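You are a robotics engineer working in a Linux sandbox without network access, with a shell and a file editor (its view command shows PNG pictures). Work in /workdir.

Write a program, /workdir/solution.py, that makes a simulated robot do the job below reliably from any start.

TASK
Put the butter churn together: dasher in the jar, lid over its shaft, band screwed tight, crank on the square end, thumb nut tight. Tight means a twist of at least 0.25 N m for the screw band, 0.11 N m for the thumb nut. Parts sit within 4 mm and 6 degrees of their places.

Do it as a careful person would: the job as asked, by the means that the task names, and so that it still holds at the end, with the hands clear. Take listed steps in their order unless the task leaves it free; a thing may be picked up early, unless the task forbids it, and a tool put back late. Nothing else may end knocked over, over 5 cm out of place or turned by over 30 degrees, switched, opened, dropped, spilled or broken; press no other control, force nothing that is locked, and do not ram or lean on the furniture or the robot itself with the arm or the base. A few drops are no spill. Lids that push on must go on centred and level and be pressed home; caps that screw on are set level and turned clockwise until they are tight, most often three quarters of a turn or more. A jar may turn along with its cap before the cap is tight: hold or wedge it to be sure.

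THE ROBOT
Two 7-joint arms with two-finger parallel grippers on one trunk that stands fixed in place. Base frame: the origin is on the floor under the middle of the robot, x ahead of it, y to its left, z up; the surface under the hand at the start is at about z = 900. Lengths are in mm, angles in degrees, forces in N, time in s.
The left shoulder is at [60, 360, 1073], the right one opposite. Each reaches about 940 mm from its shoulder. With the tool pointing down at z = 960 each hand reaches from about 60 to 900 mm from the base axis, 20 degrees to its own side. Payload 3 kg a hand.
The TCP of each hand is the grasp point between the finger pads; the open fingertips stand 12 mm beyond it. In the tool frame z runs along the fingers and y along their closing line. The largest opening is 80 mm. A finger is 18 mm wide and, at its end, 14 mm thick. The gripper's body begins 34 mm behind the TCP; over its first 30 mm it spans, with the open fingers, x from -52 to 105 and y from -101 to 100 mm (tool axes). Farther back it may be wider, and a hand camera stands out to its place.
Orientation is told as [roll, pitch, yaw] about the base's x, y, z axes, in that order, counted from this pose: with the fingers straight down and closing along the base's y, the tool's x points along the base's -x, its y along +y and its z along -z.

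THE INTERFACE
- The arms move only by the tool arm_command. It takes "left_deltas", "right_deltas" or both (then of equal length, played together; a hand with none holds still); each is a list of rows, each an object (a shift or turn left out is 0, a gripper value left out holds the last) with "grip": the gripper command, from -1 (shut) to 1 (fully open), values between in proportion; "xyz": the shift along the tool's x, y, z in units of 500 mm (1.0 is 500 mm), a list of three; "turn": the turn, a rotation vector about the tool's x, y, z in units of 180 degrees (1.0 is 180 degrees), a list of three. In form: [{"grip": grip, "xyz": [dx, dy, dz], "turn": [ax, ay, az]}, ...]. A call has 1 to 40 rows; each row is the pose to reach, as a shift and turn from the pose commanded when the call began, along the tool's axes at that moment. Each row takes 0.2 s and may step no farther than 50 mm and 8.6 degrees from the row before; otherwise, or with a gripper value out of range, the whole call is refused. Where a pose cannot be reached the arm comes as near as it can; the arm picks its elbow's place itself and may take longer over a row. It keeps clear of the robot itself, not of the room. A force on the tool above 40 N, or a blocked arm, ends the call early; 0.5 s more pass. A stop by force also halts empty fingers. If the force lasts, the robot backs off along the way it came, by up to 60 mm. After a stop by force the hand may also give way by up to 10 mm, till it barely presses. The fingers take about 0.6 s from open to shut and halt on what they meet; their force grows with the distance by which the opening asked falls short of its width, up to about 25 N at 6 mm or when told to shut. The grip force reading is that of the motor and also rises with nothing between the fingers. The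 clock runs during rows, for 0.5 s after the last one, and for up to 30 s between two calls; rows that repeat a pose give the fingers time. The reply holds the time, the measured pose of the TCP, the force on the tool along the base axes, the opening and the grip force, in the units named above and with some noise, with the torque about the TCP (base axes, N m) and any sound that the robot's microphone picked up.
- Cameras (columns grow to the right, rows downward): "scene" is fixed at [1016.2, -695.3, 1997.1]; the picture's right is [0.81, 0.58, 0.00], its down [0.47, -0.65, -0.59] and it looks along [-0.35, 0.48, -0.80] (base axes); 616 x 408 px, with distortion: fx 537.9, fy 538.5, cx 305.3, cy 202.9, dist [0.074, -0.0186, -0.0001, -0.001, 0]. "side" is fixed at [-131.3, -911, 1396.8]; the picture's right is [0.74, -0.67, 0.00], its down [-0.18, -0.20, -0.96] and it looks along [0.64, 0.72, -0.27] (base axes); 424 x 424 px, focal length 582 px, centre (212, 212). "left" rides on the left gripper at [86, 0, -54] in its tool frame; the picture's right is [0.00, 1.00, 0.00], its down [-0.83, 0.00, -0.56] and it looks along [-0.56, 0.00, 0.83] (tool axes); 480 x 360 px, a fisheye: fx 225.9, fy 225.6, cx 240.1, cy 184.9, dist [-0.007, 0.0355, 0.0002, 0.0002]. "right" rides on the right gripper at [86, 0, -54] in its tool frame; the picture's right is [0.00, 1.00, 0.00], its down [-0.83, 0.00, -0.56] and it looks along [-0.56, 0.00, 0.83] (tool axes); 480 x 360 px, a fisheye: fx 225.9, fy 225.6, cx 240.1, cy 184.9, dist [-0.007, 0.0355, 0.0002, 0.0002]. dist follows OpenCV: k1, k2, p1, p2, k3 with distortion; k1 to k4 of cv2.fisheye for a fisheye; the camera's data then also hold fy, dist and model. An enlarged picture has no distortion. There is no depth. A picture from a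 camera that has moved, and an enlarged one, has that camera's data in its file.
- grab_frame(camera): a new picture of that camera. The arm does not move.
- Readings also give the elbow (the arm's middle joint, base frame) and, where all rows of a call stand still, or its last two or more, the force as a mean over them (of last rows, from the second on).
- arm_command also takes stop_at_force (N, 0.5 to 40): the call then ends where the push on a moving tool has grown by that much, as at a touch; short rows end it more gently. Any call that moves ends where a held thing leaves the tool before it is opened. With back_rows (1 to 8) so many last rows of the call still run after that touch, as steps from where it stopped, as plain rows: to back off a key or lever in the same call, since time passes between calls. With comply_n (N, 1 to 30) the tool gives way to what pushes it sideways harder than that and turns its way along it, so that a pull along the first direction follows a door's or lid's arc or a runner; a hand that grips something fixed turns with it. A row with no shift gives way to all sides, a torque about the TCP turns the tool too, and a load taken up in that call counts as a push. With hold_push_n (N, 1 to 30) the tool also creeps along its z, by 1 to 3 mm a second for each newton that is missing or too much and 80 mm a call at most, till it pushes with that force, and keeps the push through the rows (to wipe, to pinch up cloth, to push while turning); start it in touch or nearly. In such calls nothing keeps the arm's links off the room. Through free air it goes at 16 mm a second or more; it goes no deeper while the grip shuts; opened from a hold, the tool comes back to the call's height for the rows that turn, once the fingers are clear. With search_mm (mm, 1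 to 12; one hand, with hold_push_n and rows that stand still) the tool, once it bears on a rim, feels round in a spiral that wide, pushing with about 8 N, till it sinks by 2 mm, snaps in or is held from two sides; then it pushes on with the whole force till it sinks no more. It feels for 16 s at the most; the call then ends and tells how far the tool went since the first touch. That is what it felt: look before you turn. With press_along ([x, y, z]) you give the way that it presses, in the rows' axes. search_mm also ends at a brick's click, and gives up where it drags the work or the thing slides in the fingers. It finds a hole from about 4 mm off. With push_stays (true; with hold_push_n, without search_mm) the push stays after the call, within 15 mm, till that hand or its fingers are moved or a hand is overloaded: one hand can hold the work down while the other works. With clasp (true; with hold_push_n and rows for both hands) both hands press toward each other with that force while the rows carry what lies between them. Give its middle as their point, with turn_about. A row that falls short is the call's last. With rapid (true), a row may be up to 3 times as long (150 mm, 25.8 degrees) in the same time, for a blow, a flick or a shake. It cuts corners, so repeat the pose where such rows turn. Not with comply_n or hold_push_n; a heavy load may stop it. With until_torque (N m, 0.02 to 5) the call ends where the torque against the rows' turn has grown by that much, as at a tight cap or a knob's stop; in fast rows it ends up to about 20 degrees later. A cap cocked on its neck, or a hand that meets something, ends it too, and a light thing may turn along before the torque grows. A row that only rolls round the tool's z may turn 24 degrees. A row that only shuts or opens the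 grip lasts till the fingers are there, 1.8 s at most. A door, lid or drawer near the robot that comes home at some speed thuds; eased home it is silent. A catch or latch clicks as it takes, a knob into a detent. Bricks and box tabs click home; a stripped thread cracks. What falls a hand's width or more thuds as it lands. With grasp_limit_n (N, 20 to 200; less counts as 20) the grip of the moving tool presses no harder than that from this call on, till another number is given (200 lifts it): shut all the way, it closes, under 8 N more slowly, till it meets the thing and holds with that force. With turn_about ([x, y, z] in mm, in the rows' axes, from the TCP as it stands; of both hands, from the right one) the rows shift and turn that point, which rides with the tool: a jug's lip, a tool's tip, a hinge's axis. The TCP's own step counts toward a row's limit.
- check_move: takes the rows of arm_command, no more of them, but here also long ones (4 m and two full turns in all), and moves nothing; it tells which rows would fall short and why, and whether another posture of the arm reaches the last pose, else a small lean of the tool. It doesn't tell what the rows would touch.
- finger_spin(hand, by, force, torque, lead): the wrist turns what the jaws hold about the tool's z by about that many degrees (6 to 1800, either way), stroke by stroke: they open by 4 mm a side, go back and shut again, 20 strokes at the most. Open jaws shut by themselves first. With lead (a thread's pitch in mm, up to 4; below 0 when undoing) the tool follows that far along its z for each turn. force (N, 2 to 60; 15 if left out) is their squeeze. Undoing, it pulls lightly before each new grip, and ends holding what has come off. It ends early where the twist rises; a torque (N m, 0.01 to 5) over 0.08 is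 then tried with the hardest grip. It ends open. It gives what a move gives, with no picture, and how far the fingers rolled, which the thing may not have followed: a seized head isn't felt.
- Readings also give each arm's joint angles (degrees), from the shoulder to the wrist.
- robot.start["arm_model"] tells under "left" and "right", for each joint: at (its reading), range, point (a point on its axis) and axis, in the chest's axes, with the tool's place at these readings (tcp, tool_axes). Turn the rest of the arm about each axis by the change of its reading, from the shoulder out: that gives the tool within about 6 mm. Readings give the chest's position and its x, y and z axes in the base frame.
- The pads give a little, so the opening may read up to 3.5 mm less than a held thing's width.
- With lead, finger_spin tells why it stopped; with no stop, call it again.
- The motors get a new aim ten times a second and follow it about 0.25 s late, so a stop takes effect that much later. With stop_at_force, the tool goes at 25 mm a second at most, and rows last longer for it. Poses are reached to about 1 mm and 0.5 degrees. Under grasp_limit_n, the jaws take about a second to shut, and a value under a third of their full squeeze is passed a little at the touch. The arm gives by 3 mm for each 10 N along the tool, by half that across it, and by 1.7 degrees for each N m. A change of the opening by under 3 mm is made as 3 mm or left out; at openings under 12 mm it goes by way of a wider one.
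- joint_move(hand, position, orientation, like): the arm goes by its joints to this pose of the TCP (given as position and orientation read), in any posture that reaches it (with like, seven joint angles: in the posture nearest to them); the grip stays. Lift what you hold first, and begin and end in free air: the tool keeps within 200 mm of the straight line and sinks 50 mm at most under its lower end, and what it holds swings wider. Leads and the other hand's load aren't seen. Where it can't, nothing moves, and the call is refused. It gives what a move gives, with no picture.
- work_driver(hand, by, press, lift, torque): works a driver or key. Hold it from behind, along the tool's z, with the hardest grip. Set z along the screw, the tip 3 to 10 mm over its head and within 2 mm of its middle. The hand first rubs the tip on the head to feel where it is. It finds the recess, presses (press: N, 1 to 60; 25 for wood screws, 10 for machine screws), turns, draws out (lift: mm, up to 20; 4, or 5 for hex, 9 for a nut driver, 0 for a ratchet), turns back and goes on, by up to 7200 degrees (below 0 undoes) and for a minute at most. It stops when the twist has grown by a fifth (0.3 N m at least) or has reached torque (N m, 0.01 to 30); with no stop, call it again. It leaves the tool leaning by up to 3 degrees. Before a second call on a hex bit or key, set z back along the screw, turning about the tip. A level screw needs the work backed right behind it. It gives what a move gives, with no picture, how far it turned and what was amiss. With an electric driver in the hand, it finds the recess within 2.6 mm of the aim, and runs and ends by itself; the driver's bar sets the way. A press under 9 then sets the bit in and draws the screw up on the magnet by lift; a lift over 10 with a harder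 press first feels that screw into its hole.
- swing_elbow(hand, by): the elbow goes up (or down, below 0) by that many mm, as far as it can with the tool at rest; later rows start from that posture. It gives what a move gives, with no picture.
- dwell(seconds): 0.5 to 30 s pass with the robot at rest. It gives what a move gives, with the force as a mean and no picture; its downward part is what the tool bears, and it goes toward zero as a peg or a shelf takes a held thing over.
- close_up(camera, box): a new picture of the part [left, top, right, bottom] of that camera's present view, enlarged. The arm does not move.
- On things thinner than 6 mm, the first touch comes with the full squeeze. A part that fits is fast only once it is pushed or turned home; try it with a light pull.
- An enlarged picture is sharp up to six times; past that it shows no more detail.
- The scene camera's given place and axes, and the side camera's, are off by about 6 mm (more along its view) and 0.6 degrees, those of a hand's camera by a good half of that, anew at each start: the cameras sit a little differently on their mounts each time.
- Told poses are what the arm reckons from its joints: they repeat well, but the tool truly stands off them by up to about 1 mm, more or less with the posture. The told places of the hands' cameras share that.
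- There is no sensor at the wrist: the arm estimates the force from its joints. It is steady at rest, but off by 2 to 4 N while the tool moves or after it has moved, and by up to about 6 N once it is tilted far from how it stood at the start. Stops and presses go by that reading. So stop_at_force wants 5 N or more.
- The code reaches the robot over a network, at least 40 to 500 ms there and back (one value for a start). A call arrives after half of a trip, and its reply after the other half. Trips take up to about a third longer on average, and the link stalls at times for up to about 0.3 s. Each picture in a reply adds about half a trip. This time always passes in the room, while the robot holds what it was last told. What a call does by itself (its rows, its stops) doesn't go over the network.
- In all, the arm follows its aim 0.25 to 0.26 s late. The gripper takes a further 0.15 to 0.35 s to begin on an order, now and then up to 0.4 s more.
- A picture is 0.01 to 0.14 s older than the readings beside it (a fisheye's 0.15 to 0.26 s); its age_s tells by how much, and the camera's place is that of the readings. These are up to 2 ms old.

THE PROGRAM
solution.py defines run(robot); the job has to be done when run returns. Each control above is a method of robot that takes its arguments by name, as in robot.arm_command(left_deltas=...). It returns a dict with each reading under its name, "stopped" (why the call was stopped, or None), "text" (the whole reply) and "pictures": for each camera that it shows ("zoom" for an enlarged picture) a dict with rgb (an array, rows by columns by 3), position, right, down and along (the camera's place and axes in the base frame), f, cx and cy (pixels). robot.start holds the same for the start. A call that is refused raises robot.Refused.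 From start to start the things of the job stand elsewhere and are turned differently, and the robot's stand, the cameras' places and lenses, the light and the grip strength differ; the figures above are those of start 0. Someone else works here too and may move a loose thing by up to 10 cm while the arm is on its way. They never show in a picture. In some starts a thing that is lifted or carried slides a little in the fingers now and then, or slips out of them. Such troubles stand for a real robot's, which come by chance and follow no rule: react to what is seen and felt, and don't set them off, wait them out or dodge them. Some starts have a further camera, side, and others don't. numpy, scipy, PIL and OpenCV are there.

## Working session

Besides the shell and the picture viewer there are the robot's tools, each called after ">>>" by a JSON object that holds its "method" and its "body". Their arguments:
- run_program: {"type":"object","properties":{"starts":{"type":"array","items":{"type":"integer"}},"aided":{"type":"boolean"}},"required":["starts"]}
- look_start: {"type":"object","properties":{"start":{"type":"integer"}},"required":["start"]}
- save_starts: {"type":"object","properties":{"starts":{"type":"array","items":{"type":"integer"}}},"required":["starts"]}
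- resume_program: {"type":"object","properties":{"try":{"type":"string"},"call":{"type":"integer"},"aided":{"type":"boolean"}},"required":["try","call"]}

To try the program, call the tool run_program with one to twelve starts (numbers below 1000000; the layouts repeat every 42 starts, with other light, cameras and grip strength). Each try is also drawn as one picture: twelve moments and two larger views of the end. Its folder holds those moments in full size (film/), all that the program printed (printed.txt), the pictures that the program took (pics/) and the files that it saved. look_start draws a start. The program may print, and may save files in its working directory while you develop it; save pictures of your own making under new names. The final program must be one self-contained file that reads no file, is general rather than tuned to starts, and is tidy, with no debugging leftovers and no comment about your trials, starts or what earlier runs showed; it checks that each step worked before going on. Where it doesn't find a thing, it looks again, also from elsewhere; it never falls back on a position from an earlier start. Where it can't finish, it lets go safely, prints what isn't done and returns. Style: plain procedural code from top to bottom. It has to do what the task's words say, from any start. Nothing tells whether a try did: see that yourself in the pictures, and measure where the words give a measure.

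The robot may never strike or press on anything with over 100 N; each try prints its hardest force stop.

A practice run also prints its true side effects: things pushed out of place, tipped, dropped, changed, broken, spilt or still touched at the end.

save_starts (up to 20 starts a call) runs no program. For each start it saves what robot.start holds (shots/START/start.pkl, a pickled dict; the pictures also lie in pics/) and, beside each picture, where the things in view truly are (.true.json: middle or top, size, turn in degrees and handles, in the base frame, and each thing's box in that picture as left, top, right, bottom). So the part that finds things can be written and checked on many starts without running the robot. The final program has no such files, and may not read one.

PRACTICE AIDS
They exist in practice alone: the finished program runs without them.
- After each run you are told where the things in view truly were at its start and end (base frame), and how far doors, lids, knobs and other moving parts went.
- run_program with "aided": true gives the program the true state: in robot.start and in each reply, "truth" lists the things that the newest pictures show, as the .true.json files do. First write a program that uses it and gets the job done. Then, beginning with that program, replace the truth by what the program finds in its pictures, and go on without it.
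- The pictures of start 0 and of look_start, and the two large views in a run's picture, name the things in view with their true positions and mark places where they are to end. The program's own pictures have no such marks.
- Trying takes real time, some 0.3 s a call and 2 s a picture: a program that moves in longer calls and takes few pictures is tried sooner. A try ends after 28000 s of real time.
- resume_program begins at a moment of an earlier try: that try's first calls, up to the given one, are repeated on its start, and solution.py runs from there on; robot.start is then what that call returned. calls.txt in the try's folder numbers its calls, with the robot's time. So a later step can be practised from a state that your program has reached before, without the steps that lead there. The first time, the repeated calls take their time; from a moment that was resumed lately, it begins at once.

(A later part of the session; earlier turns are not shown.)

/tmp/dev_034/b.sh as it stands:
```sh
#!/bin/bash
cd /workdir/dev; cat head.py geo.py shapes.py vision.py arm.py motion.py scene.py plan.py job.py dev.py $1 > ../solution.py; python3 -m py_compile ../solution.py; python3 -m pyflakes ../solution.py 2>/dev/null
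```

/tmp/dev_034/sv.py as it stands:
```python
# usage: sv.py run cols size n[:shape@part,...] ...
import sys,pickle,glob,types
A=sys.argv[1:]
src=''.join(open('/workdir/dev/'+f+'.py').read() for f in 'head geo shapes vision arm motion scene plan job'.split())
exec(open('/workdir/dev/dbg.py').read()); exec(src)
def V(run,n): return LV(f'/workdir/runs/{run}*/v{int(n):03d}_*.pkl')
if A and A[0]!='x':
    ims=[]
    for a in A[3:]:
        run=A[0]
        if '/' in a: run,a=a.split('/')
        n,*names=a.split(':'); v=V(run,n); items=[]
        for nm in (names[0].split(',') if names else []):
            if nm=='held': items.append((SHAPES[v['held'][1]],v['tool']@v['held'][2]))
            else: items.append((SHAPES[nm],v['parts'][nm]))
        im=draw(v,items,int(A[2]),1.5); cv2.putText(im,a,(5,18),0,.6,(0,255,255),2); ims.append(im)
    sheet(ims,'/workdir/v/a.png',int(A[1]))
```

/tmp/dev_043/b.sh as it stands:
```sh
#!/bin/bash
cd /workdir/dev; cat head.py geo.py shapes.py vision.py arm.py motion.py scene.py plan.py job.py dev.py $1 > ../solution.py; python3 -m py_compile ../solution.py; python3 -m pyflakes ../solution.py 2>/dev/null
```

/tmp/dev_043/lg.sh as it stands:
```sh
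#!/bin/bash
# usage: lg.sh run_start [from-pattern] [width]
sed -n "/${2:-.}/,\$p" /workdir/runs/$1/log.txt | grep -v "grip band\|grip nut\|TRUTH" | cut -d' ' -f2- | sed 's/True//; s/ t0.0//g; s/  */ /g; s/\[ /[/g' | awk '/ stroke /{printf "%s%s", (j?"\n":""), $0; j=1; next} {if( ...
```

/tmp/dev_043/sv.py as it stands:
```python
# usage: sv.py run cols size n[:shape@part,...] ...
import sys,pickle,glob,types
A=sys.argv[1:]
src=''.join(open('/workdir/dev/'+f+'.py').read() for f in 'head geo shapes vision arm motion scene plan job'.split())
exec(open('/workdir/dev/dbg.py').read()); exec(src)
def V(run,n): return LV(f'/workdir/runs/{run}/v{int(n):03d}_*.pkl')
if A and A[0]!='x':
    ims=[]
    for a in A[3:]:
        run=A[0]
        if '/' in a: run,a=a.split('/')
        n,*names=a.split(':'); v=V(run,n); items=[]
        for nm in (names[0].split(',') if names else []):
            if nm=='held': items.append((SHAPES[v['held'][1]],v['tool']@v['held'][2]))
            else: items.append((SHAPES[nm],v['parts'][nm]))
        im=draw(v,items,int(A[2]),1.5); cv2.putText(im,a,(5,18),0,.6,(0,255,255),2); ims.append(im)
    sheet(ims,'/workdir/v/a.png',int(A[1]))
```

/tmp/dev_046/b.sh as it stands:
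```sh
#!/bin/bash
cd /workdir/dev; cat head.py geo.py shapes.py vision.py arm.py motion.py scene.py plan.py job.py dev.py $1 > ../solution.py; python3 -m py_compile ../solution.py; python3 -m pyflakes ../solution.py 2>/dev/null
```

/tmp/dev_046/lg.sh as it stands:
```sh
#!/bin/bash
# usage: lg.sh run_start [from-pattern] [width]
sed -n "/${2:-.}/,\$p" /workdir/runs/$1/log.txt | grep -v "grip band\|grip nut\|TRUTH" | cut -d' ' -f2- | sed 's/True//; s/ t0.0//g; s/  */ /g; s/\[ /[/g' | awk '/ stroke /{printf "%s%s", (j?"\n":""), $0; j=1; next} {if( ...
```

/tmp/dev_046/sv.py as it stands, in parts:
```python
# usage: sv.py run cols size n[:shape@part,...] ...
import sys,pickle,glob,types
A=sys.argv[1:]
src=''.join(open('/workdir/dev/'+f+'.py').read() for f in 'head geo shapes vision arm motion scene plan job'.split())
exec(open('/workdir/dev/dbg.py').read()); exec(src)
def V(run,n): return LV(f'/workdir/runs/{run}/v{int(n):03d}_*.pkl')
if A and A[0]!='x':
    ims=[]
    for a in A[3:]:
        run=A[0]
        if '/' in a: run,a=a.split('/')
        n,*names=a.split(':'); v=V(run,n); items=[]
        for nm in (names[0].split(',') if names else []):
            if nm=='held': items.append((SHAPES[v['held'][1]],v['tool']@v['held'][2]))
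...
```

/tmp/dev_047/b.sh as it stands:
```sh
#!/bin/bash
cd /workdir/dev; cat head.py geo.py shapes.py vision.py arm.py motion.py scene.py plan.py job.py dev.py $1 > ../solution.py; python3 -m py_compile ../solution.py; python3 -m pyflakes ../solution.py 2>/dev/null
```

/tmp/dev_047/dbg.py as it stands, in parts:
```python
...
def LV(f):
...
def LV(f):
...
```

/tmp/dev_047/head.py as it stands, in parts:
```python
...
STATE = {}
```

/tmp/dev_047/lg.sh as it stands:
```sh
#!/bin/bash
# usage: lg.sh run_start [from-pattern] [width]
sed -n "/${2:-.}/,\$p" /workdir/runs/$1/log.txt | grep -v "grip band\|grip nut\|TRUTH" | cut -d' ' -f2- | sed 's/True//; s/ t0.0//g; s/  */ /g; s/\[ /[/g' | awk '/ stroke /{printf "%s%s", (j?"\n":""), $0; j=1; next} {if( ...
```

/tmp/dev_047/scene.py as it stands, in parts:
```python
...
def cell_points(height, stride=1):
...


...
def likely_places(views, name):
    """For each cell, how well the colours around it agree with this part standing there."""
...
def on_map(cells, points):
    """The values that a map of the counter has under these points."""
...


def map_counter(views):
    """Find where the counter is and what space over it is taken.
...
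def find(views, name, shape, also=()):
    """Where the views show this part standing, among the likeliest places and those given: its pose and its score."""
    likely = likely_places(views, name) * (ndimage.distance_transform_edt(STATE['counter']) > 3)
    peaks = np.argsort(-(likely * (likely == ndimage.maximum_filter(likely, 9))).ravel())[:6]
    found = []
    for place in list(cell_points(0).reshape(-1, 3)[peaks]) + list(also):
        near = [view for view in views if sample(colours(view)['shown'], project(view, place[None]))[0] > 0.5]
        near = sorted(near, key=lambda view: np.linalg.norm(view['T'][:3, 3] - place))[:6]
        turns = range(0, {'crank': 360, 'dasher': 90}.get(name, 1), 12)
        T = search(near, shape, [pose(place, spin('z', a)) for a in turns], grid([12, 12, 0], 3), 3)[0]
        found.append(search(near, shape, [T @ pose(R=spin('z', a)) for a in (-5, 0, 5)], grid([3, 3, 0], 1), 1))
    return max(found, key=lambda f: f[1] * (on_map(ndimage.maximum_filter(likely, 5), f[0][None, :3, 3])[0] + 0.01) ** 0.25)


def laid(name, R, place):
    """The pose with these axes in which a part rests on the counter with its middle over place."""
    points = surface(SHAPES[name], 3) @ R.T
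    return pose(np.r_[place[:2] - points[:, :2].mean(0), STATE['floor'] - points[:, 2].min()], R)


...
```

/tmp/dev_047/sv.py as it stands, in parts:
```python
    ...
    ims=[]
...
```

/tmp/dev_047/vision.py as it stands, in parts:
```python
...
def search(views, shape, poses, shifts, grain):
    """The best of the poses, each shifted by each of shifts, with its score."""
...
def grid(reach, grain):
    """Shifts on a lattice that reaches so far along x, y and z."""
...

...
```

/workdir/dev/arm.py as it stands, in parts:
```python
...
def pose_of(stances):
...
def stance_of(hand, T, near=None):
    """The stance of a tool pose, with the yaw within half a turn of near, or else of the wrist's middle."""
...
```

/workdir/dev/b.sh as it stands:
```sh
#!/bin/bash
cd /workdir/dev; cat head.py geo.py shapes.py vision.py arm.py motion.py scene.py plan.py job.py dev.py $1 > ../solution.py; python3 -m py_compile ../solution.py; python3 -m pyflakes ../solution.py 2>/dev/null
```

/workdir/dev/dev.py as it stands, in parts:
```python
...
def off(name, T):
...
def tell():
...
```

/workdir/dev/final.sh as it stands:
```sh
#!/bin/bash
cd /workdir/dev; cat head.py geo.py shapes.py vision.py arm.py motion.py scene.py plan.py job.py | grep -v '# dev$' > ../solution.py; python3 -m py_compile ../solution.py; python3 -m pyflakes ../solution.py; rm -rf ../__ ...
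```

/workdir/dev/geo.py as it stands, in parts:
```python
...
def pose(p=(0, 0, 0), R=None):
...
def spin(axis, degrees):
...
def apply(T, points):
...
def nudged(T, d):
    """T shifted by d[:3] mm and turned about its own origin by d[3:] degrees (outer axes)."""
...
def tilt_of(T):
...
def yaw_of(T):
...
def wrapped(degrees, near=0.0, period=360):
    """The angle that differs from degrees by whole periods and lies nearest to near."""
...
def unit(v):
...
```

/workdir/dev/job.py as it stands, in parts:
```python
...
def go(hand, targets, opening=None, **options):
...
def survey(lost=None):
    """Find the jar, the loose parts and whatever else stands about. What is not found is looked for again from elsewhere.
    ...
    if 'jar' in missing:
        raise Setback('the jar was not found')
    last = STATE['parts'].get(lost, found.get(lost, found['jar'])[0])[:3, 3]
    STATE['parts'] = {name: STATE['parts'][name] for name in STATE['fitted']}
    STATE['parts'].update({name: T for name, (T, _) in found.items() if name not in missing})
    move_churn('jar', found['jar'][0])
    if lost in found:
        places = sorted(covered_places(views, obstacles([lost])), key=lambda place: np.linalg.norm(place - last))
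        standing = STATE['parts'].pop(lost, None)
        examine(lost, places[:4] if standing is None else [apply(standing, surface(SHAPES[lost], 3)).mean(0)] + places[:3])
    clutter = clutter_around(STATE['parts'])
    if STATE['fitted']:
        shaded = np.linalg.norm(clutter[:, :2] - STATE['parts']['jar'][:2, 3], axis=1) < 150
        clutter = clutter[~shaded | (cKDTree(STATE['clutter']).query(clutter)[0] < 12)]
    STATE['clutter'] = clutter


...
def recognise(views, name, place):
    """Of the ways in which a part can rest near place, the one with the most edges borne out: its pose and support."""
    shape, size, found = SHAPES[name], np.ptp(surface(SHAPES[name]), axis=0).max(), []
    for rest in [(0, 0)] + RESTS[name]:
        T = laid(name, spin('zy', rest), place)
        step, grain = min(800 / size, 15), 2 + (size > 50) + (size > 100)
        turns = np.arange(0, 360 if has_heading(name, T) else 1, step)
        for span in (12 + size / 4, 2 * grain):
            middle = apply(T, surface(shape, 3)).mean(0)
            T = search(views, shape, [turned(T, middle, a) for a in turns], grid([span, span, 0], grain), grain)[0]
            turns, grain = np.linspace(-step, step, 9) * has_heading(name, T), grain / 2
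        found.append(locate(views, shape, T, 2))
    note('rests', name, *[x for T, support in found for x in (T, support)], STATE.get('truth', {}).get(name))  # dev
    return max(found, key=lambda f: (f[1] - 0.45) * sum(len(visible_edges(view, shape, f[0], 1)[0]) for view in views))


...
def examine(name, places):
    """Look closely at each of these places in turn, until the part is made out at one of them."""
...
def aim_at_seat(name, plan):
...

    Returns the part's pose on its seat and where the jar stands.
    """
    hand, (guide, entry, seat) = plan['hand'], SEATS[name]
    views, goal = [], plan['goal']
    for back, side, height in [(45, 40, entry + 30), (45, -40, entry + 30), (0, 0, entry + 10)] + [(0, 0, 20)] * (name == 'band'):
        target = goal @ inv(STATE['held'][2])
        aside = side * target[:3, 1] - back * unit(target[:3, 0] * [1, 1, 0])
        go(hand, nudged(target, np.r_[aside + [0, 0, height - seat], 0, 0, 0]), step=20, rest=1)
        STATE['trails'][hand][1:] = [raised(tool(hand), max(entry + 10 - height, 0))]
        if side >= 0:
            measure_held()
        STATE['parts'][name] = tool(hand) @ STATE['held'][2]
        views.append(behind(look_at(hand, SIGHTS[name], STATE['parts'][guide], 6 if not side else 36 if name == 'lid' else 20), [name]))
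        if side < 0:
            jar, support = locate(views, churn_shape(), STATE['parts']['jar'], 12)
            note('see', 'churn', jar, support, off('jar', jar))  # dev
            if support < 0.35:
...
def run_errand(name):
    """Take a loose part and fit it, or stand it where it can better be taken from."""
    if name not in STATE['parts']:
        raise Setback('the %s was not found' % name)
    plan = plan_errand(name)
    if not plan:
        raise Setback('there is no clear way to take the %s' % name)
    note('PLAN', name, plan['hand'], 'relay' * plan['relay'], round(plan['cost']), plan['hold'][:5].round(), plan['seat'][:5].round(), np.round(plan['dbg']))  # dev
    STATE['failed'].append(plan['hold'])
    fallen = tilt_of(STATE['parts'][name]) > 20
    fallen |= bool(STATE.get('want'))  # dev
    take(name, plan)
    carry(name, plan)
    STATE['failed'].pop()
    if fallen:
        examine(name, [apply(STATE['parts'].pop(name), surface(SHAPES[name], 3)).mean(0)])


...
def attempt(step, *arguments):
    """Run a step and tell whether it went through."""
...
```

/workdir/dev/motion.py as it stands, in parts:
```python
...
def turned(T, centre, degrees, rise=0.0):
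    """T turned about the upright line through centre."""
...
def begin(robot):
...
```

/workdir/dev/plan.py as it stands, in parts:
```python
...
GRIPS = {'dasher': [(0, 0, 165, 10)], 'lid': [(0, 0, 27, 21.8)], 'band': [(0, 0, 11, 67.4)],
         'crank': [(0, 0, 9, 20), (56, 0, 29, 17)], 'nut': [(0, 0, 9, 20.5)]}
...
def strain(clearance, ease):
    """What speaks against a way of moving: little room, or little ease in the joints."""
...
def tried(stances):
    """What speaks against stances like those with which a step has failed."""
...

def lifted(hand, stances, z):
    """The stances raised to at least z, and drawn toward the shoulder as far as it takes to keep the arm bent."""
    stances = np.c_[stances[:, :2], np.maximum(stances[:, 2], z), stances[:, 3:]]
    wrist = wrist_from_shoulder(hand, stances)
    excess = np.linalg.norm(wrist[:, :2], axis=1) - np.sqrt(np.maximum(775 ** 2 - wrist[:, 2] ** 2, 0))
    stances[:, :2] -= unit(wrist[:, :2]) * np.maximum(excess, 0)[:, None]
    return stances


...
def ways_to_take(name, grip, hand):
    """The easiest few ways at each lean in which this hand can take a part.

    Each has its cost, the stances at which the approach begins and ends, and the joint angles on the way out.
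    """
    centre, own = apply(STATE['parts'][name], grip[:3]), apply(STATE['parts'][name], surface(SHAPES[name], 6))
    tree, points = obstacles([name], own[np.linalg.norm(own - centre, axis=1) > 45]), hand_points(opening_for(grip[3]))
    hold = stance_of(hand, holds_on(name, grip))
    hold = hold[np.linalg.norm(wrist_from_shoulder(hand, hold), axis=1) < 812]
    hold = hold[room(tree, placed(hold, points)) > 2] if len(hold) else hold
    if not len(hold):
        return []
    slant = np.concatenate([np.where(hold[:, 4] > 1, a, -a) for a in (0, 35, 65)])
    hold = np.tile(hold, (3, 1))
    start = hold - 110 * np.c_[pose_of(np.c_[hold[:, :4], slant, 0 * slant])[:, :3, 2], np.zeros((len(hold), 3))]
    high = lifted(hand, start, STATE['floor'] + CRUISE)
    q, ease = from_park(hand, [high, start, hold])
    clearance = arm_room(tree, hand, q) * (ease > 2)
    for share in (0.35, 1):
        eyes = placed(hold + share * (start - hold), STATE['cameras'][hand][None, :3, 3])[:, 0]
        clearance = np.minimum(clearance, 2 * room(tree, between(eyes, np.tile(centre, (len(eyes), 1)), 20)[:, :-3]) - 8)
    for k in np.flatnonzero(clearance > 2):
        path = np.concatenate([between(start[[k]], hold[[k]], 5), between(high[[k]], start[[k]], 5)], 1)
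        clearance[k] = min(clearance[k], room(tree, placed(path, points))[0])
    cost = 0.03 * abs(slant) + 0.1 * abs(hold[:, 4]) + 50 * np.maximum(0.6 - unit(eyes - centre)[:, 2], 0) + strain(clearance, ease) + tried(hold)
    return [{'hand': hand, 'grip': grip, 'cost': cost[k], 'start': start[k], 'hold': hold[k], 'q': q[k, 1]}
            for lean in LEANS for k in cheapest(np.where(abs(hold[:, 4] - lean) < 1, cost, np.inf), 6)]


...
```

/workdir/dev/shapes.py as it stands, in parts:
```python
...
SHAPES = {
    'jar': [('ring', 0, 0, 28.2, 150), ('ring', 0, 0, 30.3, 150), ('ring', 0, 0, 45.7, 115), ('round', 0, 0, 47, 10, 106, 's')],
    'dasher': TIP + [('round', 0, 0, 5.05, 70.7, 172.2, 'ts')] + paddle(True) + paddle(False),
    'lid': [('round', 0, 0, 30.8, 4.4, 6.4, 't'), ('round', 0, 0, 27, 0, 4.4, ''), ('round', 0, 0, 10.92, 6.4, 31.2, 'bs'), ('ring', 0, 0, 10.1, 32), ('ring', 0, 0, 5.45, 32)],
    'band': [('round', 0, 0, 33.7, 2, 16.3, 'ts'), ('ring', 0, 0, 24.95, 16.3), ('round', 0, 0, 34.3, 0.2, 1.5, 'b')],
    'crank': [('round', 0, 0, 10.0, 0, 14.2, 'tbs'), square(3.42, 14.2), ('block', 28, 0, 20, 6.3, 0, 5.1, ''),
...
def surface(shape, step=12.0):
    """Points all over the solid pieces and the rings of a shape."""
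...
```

View /workdir/v/a.png

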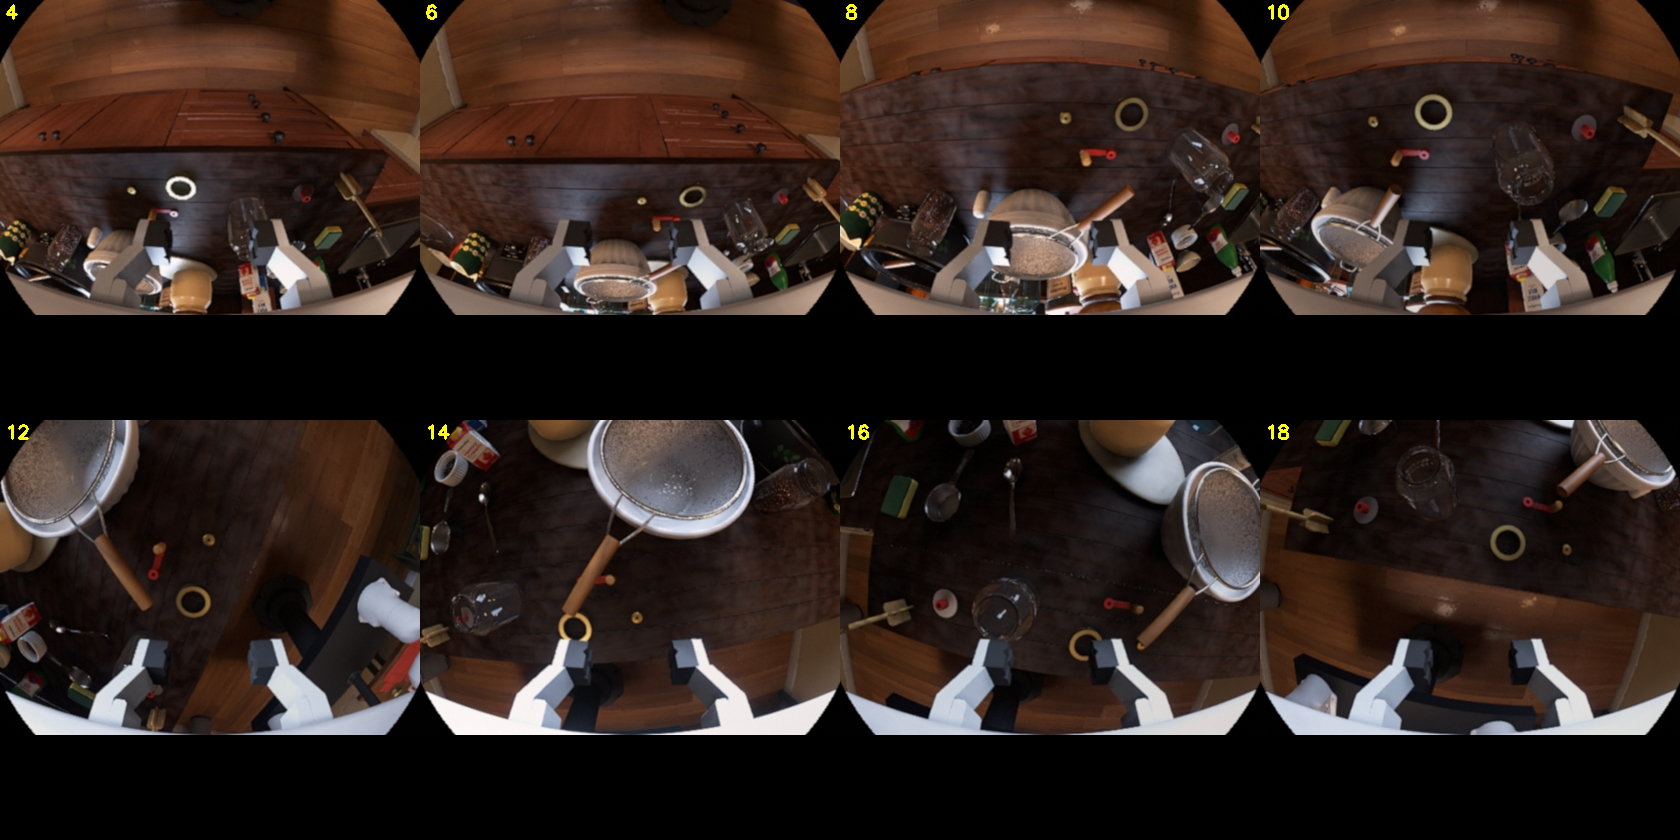

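```bash
cd /workdir/dev; cat > t48.py <<'E'
import sys; sys.argv=['x','x']
exec(open('/workdir/dev/sv.py').read())
def note(*a): pass
def SV(run,first=3,n=16):
    return [LV(f) for f in sorted(glob.glob(f'/workdir/runs/{run}/v*_survey.pkl'))[first:first+n]]
if __name__=='__main__':
    STATE['floor']=901.0
    views=SV('049_start47',0)
    map_counter(views)
    likely = likely_places(views, 'crank') * (ndimage.distance_transform_edt(STATE['counter']) > 3)
    peaks = np.argsort(-(likely * (likely == ndimage.maximum_filter(likely, 9))).ravel())[:8]
    for k in peaks: print(cell_points(0).reshape(-1,3)[k], likely.ravel()[k].round(3))
    print([on_map(likely,np.array([[788.,y,0]]))[0].round(2) for y in range(-245,-320,-4)])
E
python3 t48.py
```

```text
[ 788. -292.  901.] 0.621
[1108.  -20.  901.] 0.435
[724.  84. 901.] 0.229
[864. 636. 901.] 0.016
[824. 336. 901.] 0.015
[864. 576. 901.] 0.013
[864. 532. 901.] 0.01
[864. 432. 901.] 0.01
[np.float32(0.27), np.float32(0.36), np.float32(0.4), np.float32(0.43), np.float32(0.45), np.float32(0.45), np.float32(0.46), np.float32(0.48), np.float32(0.52), np.float32(0.56), np.float32(0.59), np.float32(0.62), np.float32(0.61), np.float32(0.57), np.float32(0.46), np.float32(0.31), np.float32(0.18), np.float32(0.09), np.float32(0.05)]
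```

```bash
cd /workdir/dev; python3 - <<'E'
def sub(f, a, b, n=1):
    s=open(f).read(); assert s.count(a)>=1, (f,a); assert n!=1 or s.count(a)==1,(f,a,s.count(a)); open(f,'w').write(s.replace(a,b))
sub('scene.py', '''        turns = range(0, {'crank': 360, 'dasher': 90}.get(name, 1), 12)
        T = search(near, shape, [pose(place, spin('z', a)) for a in turns], grid([12, 12, 0], 3), 3)[0]
''', '''        T = search(near, shape, pose(place) @ np.array(guesses), grid([12, 12, 0], 3), 3)[0]
''')
sub('scene.py', '''    found = []
    for place in list(cell''', '''    turns, along_arm = range(0, {'crank': 360, 'dasher': 90}.get(name, 1), 12), (0, 22, 44) if name == 'crank' else [0]
    guesses, found = [pose(R=spin('z', a)) @ pose([-x, 0, 0]) for a in turns for x in along_arm], []
    for place in list(cell''')
sub('job.py', '''        standing = STATE['parts'].pop(lost, None)
        examine(lost, places[:4] if standing is None else [apply(standing, surface(SHAPES[lost], 3)).mean(0)] + places[:3])
''', '''        places.insert(0 if STATE['parts'].pop(lost, None) is not None else 2, middle_of(lost, found[lost][0]))
        examine(lost, places[:4])
''')
sub('job.py', "examine(name, [apply(STATE['parts'].pop(name), surface(SHAPES[name], 3)).mean(0)])", "examine(name, [middle_of(name, STATE['parts'].pop(name))])")
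sub('job.py', '''            middle = apply(T, surface(shape, 3)).mean(0)
            T = search(views, shape, [turned(T, middle, a) for''', '''            T = search(views, shape, [turned(T, middle_of(name, T), a) for''')
sub('scene.py', '''def laid(name''', '''def middle_of(name, T):
    return apply(T, surface(SHAPES[name], 3)).mean(0)


def laid(name''')
E
cat > t49.py <<'E'
import sys; A0=sys.argv[1:]; sys.argv=['x','x']
exec(open('/workdir/dev/sv.py').read())
import time
def note(*a): pass
def SV(run,first=0,n=16):
    return [LV(f) for f in sorted(glob.glob(f'/workdir/runs/{run}/v*_survey.pkl'))[first:first+n]]
STATE['floor']=901.0
for d in A0:
    run=d.split('/')[-1]; views=SV(run); map_counter(views); out=[]; t=time.time()
    STATE['truth']=LV(sorted(glob.glob(d+'/v*.pkl'))[min(40,len(glob.glob(d+'/v*.pkl'))-1)])['truth']; STATE['truth'].update(views[-1]['truth'])
    for name in ['crank']:
        T,s=find(views,name,SHAPES[name]); out.append('%s %.2f %s'%(name,s,off(name,T)))
    print(run,*out,round(time.time()-t,1),flush=True)
E
nproc; ls -d /workdir/runs/04[4689]_* | OMP_NUM_THREADS=1 xargs -P 4 -n 10 python3 t49.py | sort
```

```text
2Traceback (most recent call last):
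  File "/workdir/dev/t49.py", line 12, in <module>
    T,s=find(views,name,SHAPES[name]); out.append('%s %.2f %s'%(name,s,off(name,T)))
                                                                       ^^^
NameError: name 'off' is not defined
Traceback (most recent call last):
  File "/workdir/dev/t49.py", line 12, in <module>
    T,s=find(views,name,SHAPES[name]); out.append('%s %.2f %s'%(name,s,off(name,T)))
                                                                       ^^^
NameError: name 'off' is not defined
Traceback (most recent call last):
  File "/workdir/dev/t49.py", line 12, in <module>
    T,s=find(views,name,SHAPES[name]); out.append('%s %.2f %s'%(name,s,off(name,T)))
                                                                       ^^^
NameError: name 'off' is not defined
Traceback (most recent call last):
  File "/workdir/dev/t49.py", line 12, in <module>
    T,s=find(views,name,SHAPES[name]); out.append('%s %.2f %s'%(name,s,off(name,T)))
                                                                       ^^^
NameError: name 'off' is not defined
```

```bash
cd /workdir/dev; ./lg.sh 049_start45 "c295" 200 | head -12; python3 sv.py 049_start45 4 400 86:held 87:dasher 88:dasher 111:held 112:dasher 113:dasher 114:held 115:dasher
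```

```text
c295 v113 see churn (509.2 207.4 901.3 y5.0) 0.62 {0.2 -0.6 1.3 y153 t0}
c295 v113 see dasher (508.2 205.9 908.6 y-5.2) 0.59 {-2.8 -3.1 1.3 y177 t2}
c297 v114 held crank [-0. -0. -0. -0. -0.3 -0.2] [3. -0. -1.8 0. -2.6 3.2] 0.33 0.53 {2.6 -1.3 1.1 y-5 t3} {1.2 -3.5 -1.8 y-2 t3}
c298 v115 see dasher (508.3 205.9 908.8 y-4.5) 0.63 {-2.7 -3.1 1.6 y177 t2}
c299 v115 lower -2.60 [-0.4 0.1 1.9] 18.60
c304 v117 seated crank (509.9 207.1 1077.9 y79.5 t2.4) 0.68 over -3.5 {-0.8 -2.7 1.7 y2 t7}
c305 v117 CHECKPOINT run_errand_crank
c305 v117 PLAN nut left 2 [667. -14. 916. -10. -0.] [510. 207. 1116. -10. 0.] [30. 21.]
c308 v118 see nut (667.4 -13.2 900.8 y-5.0) 0.72 {0.4 -0.2 0.8 y-64 t0}
c310 v119 see nut (667.4 -13.2 900.6 y-5.0) 0.11 {-64.6 71.8 0.6 y7 t0}
c310 v119 SETBACK the nut is not where it was 
c345 v135 survey nut 732,-86 0.61 jar 510,208 0.43
```

View /workdir/v/a.png

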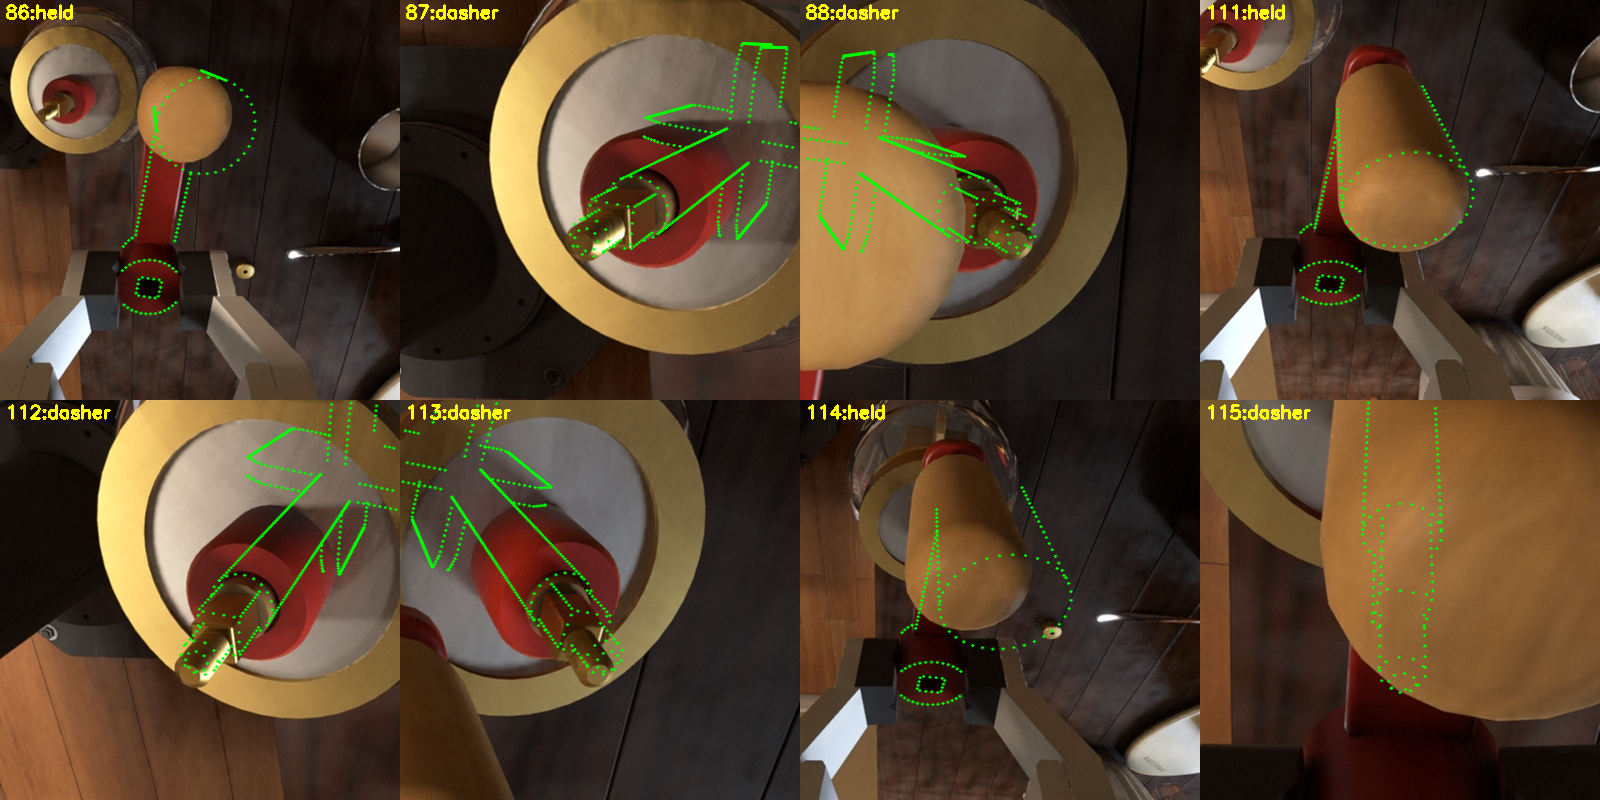

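```bash
cd /workdir/dev; python3 - <<'E'
def sub(f, a, b, n=1):
    s=open(f).read(); assert s.count(a)>=1, (f,a); assert n!=1 or s.count(a)==1,(f,a,s.count(a)); open(f,'w').write(s.replace(a,b))
sub('plan.py', "def lifted(hand, stances, z):", "def lifted(hand, stances, z, reach=775):")
sub('plan.py', "np.maximum(775 ** 2 -", "np.maximum(reach ** 2 -")
sub('job.py', '''        go(hand, nudged(target, np.r_[aside + [0, 0, height - seat], 0, 0, 0]), step=20, rest=1)
''', '''        target = nudged(target, np.r_[aside + [0, 0, height - seat], 0, 0, 0])
        go(hand, pose_of(lifted(hand, stance_of(hand, target[None]), 0, 795)[0]) if side else target, step=20, rest=1)
''')
sub('plan.py', '''    cost = 0.03 * abs(slant) + 0.1 * abs(hold[:, 4]) + 50 * np.maximum(0.6 - unit(eyes - centre)[:, 2], 0) + strain(clearance, ease) + tried(hold)
''', '''    flat_view = np.maximum(0.6 - unit(eyes - centre)[:, 2], 0)
    knob_in_view = (grip == GRIPS['crank'][0]) * (abs(wrapped(hold[:, 3] - yaw_of(STATE['parts'][name]))) > 90)
    cost = 0.03 * abs(slant) + 0.1 * abs(hold[:, 4]) + 50 * flat_view + 6 * knob_in_view + strain(clearance, ease) + tried(hold)
''')
E
python3 - <<'E'
import glob,re,collections
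# crank fittings: knob direction against supports
for f in sorted(glob.glob('/workdir/runs/04[4689]_*/log.txt')):
    L=open(f).read().split('\n')
    for i,l in enumerate(L):
        m=re.search(r'PLAN crank \w+  \d+ \[(.*?)\]',l)
        if m:
            h=[float(x) for x in m[1].split()]; seg=[]
            for x in L[i+1:i+16]:
                if 'PLAN' in x: break
                seg.append(x)
            y=re.search(r'see crank \(.* y(\S+) t',seg[0])
            if not y: continue
            toward=abs((h[3]-float(y[1])+180)%360-180)>90
            print('toward' if toward else 'away  ',int(h[4]),f.split('/')[3],[re.search(r'\) (\S+)',x)[1] for x in seg if 'see dasher' in x],[x.split()[4] for x in seg if ' lower ' in x],[re.search(r'\] (\S+ \S+) \{',x)[1] for x in seg if ' held ' in x])
E
sed -i "s/^def note(\*a): pass/exec(open('\/workdir\/dev\/dev.py').read())\ndef note(*a): pass/" t49.py; ls -d /workdir/runs/04[4689]_* | OMP_NUM_THREADS=1 xargs -P 2 -n 20 python3 t49.py | sort
```

```text
toward -15 044_start12 ['0.85', '0.86'] ['0.50'] ['0.87 0.87', '0.90 0.90']
away   -15 044_start18 ['0.58', '0.58'] ['1.90'] ['0.80 0.82', '0.85 0.85']
away   30 044_start2 ['0.81', '0.73'] ['-0.00'] ['0.89 0.84', '0.89 0.85']
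toward -30 044_start25 ['0.55', '0.55'] ['0.80'] ['0.91 0.91', '0.90 0.90']
toward -15 044_start3 ['0.71', '0.71'] ['0.70'] ['0.93 0.93', '0.61 0.94']
away   15 044_start4 ['0.57', '0.74'] ['-0.50'] ['0.75 0.75', '0.65 0.64']
toward -15 044_start5 ['0.78', '0.78'] ['0.20'] ['0.69 0.77', '0.80 0.80']
away   -30 044_start7 ['0.87', '0.87'] ['-0.10'] ['0.90 0.90', '0.90 0.90']
away   0 046_start13 ['0.69', '0.65'] ['0.50'] ['0.71 0.64', '0.72 0.72']
toward -15 046_start14 ['0.72', '0.73'] ['0.30'] ['0.82 0.82', '0.85 0.85']
away   -50 046_start15 ['0.72', '0.72'] ['-1.00'] ['0.45 0.50', '0.91 0.92']
toward -15 046_start16 ['0.77', '0.79'] ['-0.30'] ['0.85 0.85', '0.82 0.83']
toward -15 046_start17 ['0.45', '0.43'] ['-0.00'] ['0.85 0.63', '0.88 0.88']
away   -15 046_start17 ['0.69', '0.69'] ['0.30'] ['0.83 0.82', '0.90 0.89']
away   -15 046_start19 ['0.81', '0.81'] ['1.10'] ['0.93 0.94', '0.92 0.92']
away   15 046_start20 ['0.80', '0.78'] ['23.20', '-0.90'] ['0.59 0.51', '0.55 0.65']
toward -42 046_start21 ['0.68', '0.68'] ['0.70'] ['0.87 0.87', '0.86 0.86']
toward -42 046_start22 ['0.71', '0.72'] ['-0.70'] ['0.91 0.84', '0.89 0.88']
away   15 046_start23 ['0.67', '0.63'] ['0.10'] ['0.71 0.76', '0.73 0.77']
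044_start12 crank 0.68 {-0.4 0.7 1.0 y-2 t0} 5.1
044_start18 crank 0.60 {-0.6 0.9 1.0 y1 t0} 5.3
044_start2 crank 0.67 {-0.8 -0.3 1.0 y-1 t0} 5.3
044_start25 crank 0.65 {-0.4 0.1 1.0 y2 t0} 5.1
044_start3 crank 0.69 {0.0 1.0 1.0 y-2 t0} 5.2
044_start4 crank 0.68 {-0.6 -0.1 1.0 y1 t0} 5.4
044_start5 crank 0.61 {0.5 0.8 1.0 y-1 t0} 5.3
044_start7 crank 0.67 {-0.0 1.0 1.0 y1 t0} 5.3
046_start13 crank 0.64 {0.4 -0.7 1.0 y-1 t0} 5.2
046_start14 crank 0.68 {0.5 0.8 1.0 y1 t0} 5.2
046_start15 crank 0.66 {-1.2 1.7 1.0 y1 t0} 5.2
046_start16 crank 0.67 {-0.0 -0.2 1.0 y2 t0} 5.3
046_start17 crank 0.66 {0.8 -0.9 1.0 y1 t0} 5.2
046_start19 crank 0.58 {0.5 -0.8 1.0 y0 t0} 5.1
046_start20 crank 0.66 {-1.3 0.9 1.0 y-1 t0} 5.2
046_start21 crank 0.63 {1.2 0.0 1.0 y1 t0} 5.1
046_start22 crank 0.60 {-0.4 -0.5 1.0 y1 t0} 5.1
046_start23 crank 0.71 {0.6 0.0 1.0 y0 t0} 5.2
046_start8 crank 0.66 {-0.5 1.2 1.0 y0 t0} 5.2
046_start9 crank 0.62 {0.4 -0.1 1.0 y1 t0} 5.2
048_start12 crank 0.68 {-0.4 0.7 1.0 y-2 t0} 5.2
048_start17 crank 0.66 {0.8 -0.9 1.0 y1 t0} 5.2
048_start20 crank 0.66 {-1.3 0.9 1.0 y-1 t0} 5.3
048_start24 crank 0.65 {0.1 -0.6 1.0 y0 t0} 5.1
048_start26 crank 0.72 {0.8 1.7 1.0 y1 t0} 5.1
048_start27 crank 0.69 {-0.5 -0.2 1.0 y2 t0} 5.3
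048_start28 crank 0.63 {0.0 -0.7 1.0 y-1 t0} 5.1
048_start29 crank 0.62 {0.3 -0.1 1.0 y0 t0} 5.2
049_start42 crank 0.72 {0.1 0.5 1.0 y-1 t0} 5.2
049_start43 crank 0.65 {-0.9 0.5 1.0 y1 t0} 5.2
049_start44 crank 0.68 {0.2 0.7 1.0 y-1 t0} 5.2
049_start45 crank 0.68 {1.0 -0.0 1.0 y-2 t0} 5.2
049_start46 crank 0.70 {-0.6 -0.1 1.0 y1 t0} 5.1
049_start47 crank 0.64 {0.9 0.6 1.0 y1 t0} 5.3
049_start48 crank 0.68 {0.4 2.1 1.0 y1 t0} 5.2
049_start49 crank 0.69 {0.8 0.9 1.0 y1 t0} 5.3
049_start54 crank 0.69 {-0.4 0.7 1.0 y-2 t0} 5.2
049_start60 crank 0.58 {-0.6 -1.1 1.0 y1 t0} 5.4
049_start67 crank 0.66 {-0.4 1.1 1.0 y2 t0} 5.1
049_start70 crank 0.63 {0.0 0.3 1.0 y-1 t0} 5.1Traceback (most recent call last):
  File "<stdin>", line 15, in <module>
TypeError: 'NoneType' object is not subscriptable
```

```bash
cd /workdir/dev; cat > e31.py <<'E'

def run(robot):
    begin(robot); survey()
    for name in ['nut', 'crank', 'band', 'lid', 'dasher']:
        wants = [97 if name == 'dasher' else 130 if name == 'lid' else 90] + [180] * (name in ('nut', 'band', 'lid')) + [0, 0, 0, 0]
        for want in wants:
            if name not in STATE['parts'] or want == 0 and tilt_of(STATE['parts'][name]) < 20: break
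            STATE['want'] = want
            if not attempt(run_errand, name) and not attempt(recover, name):
                attempt(withdraw); STATE['parts'].pop(name, None)
            tell()
E
./b.sh e31.py
```

```text
(no output)
```

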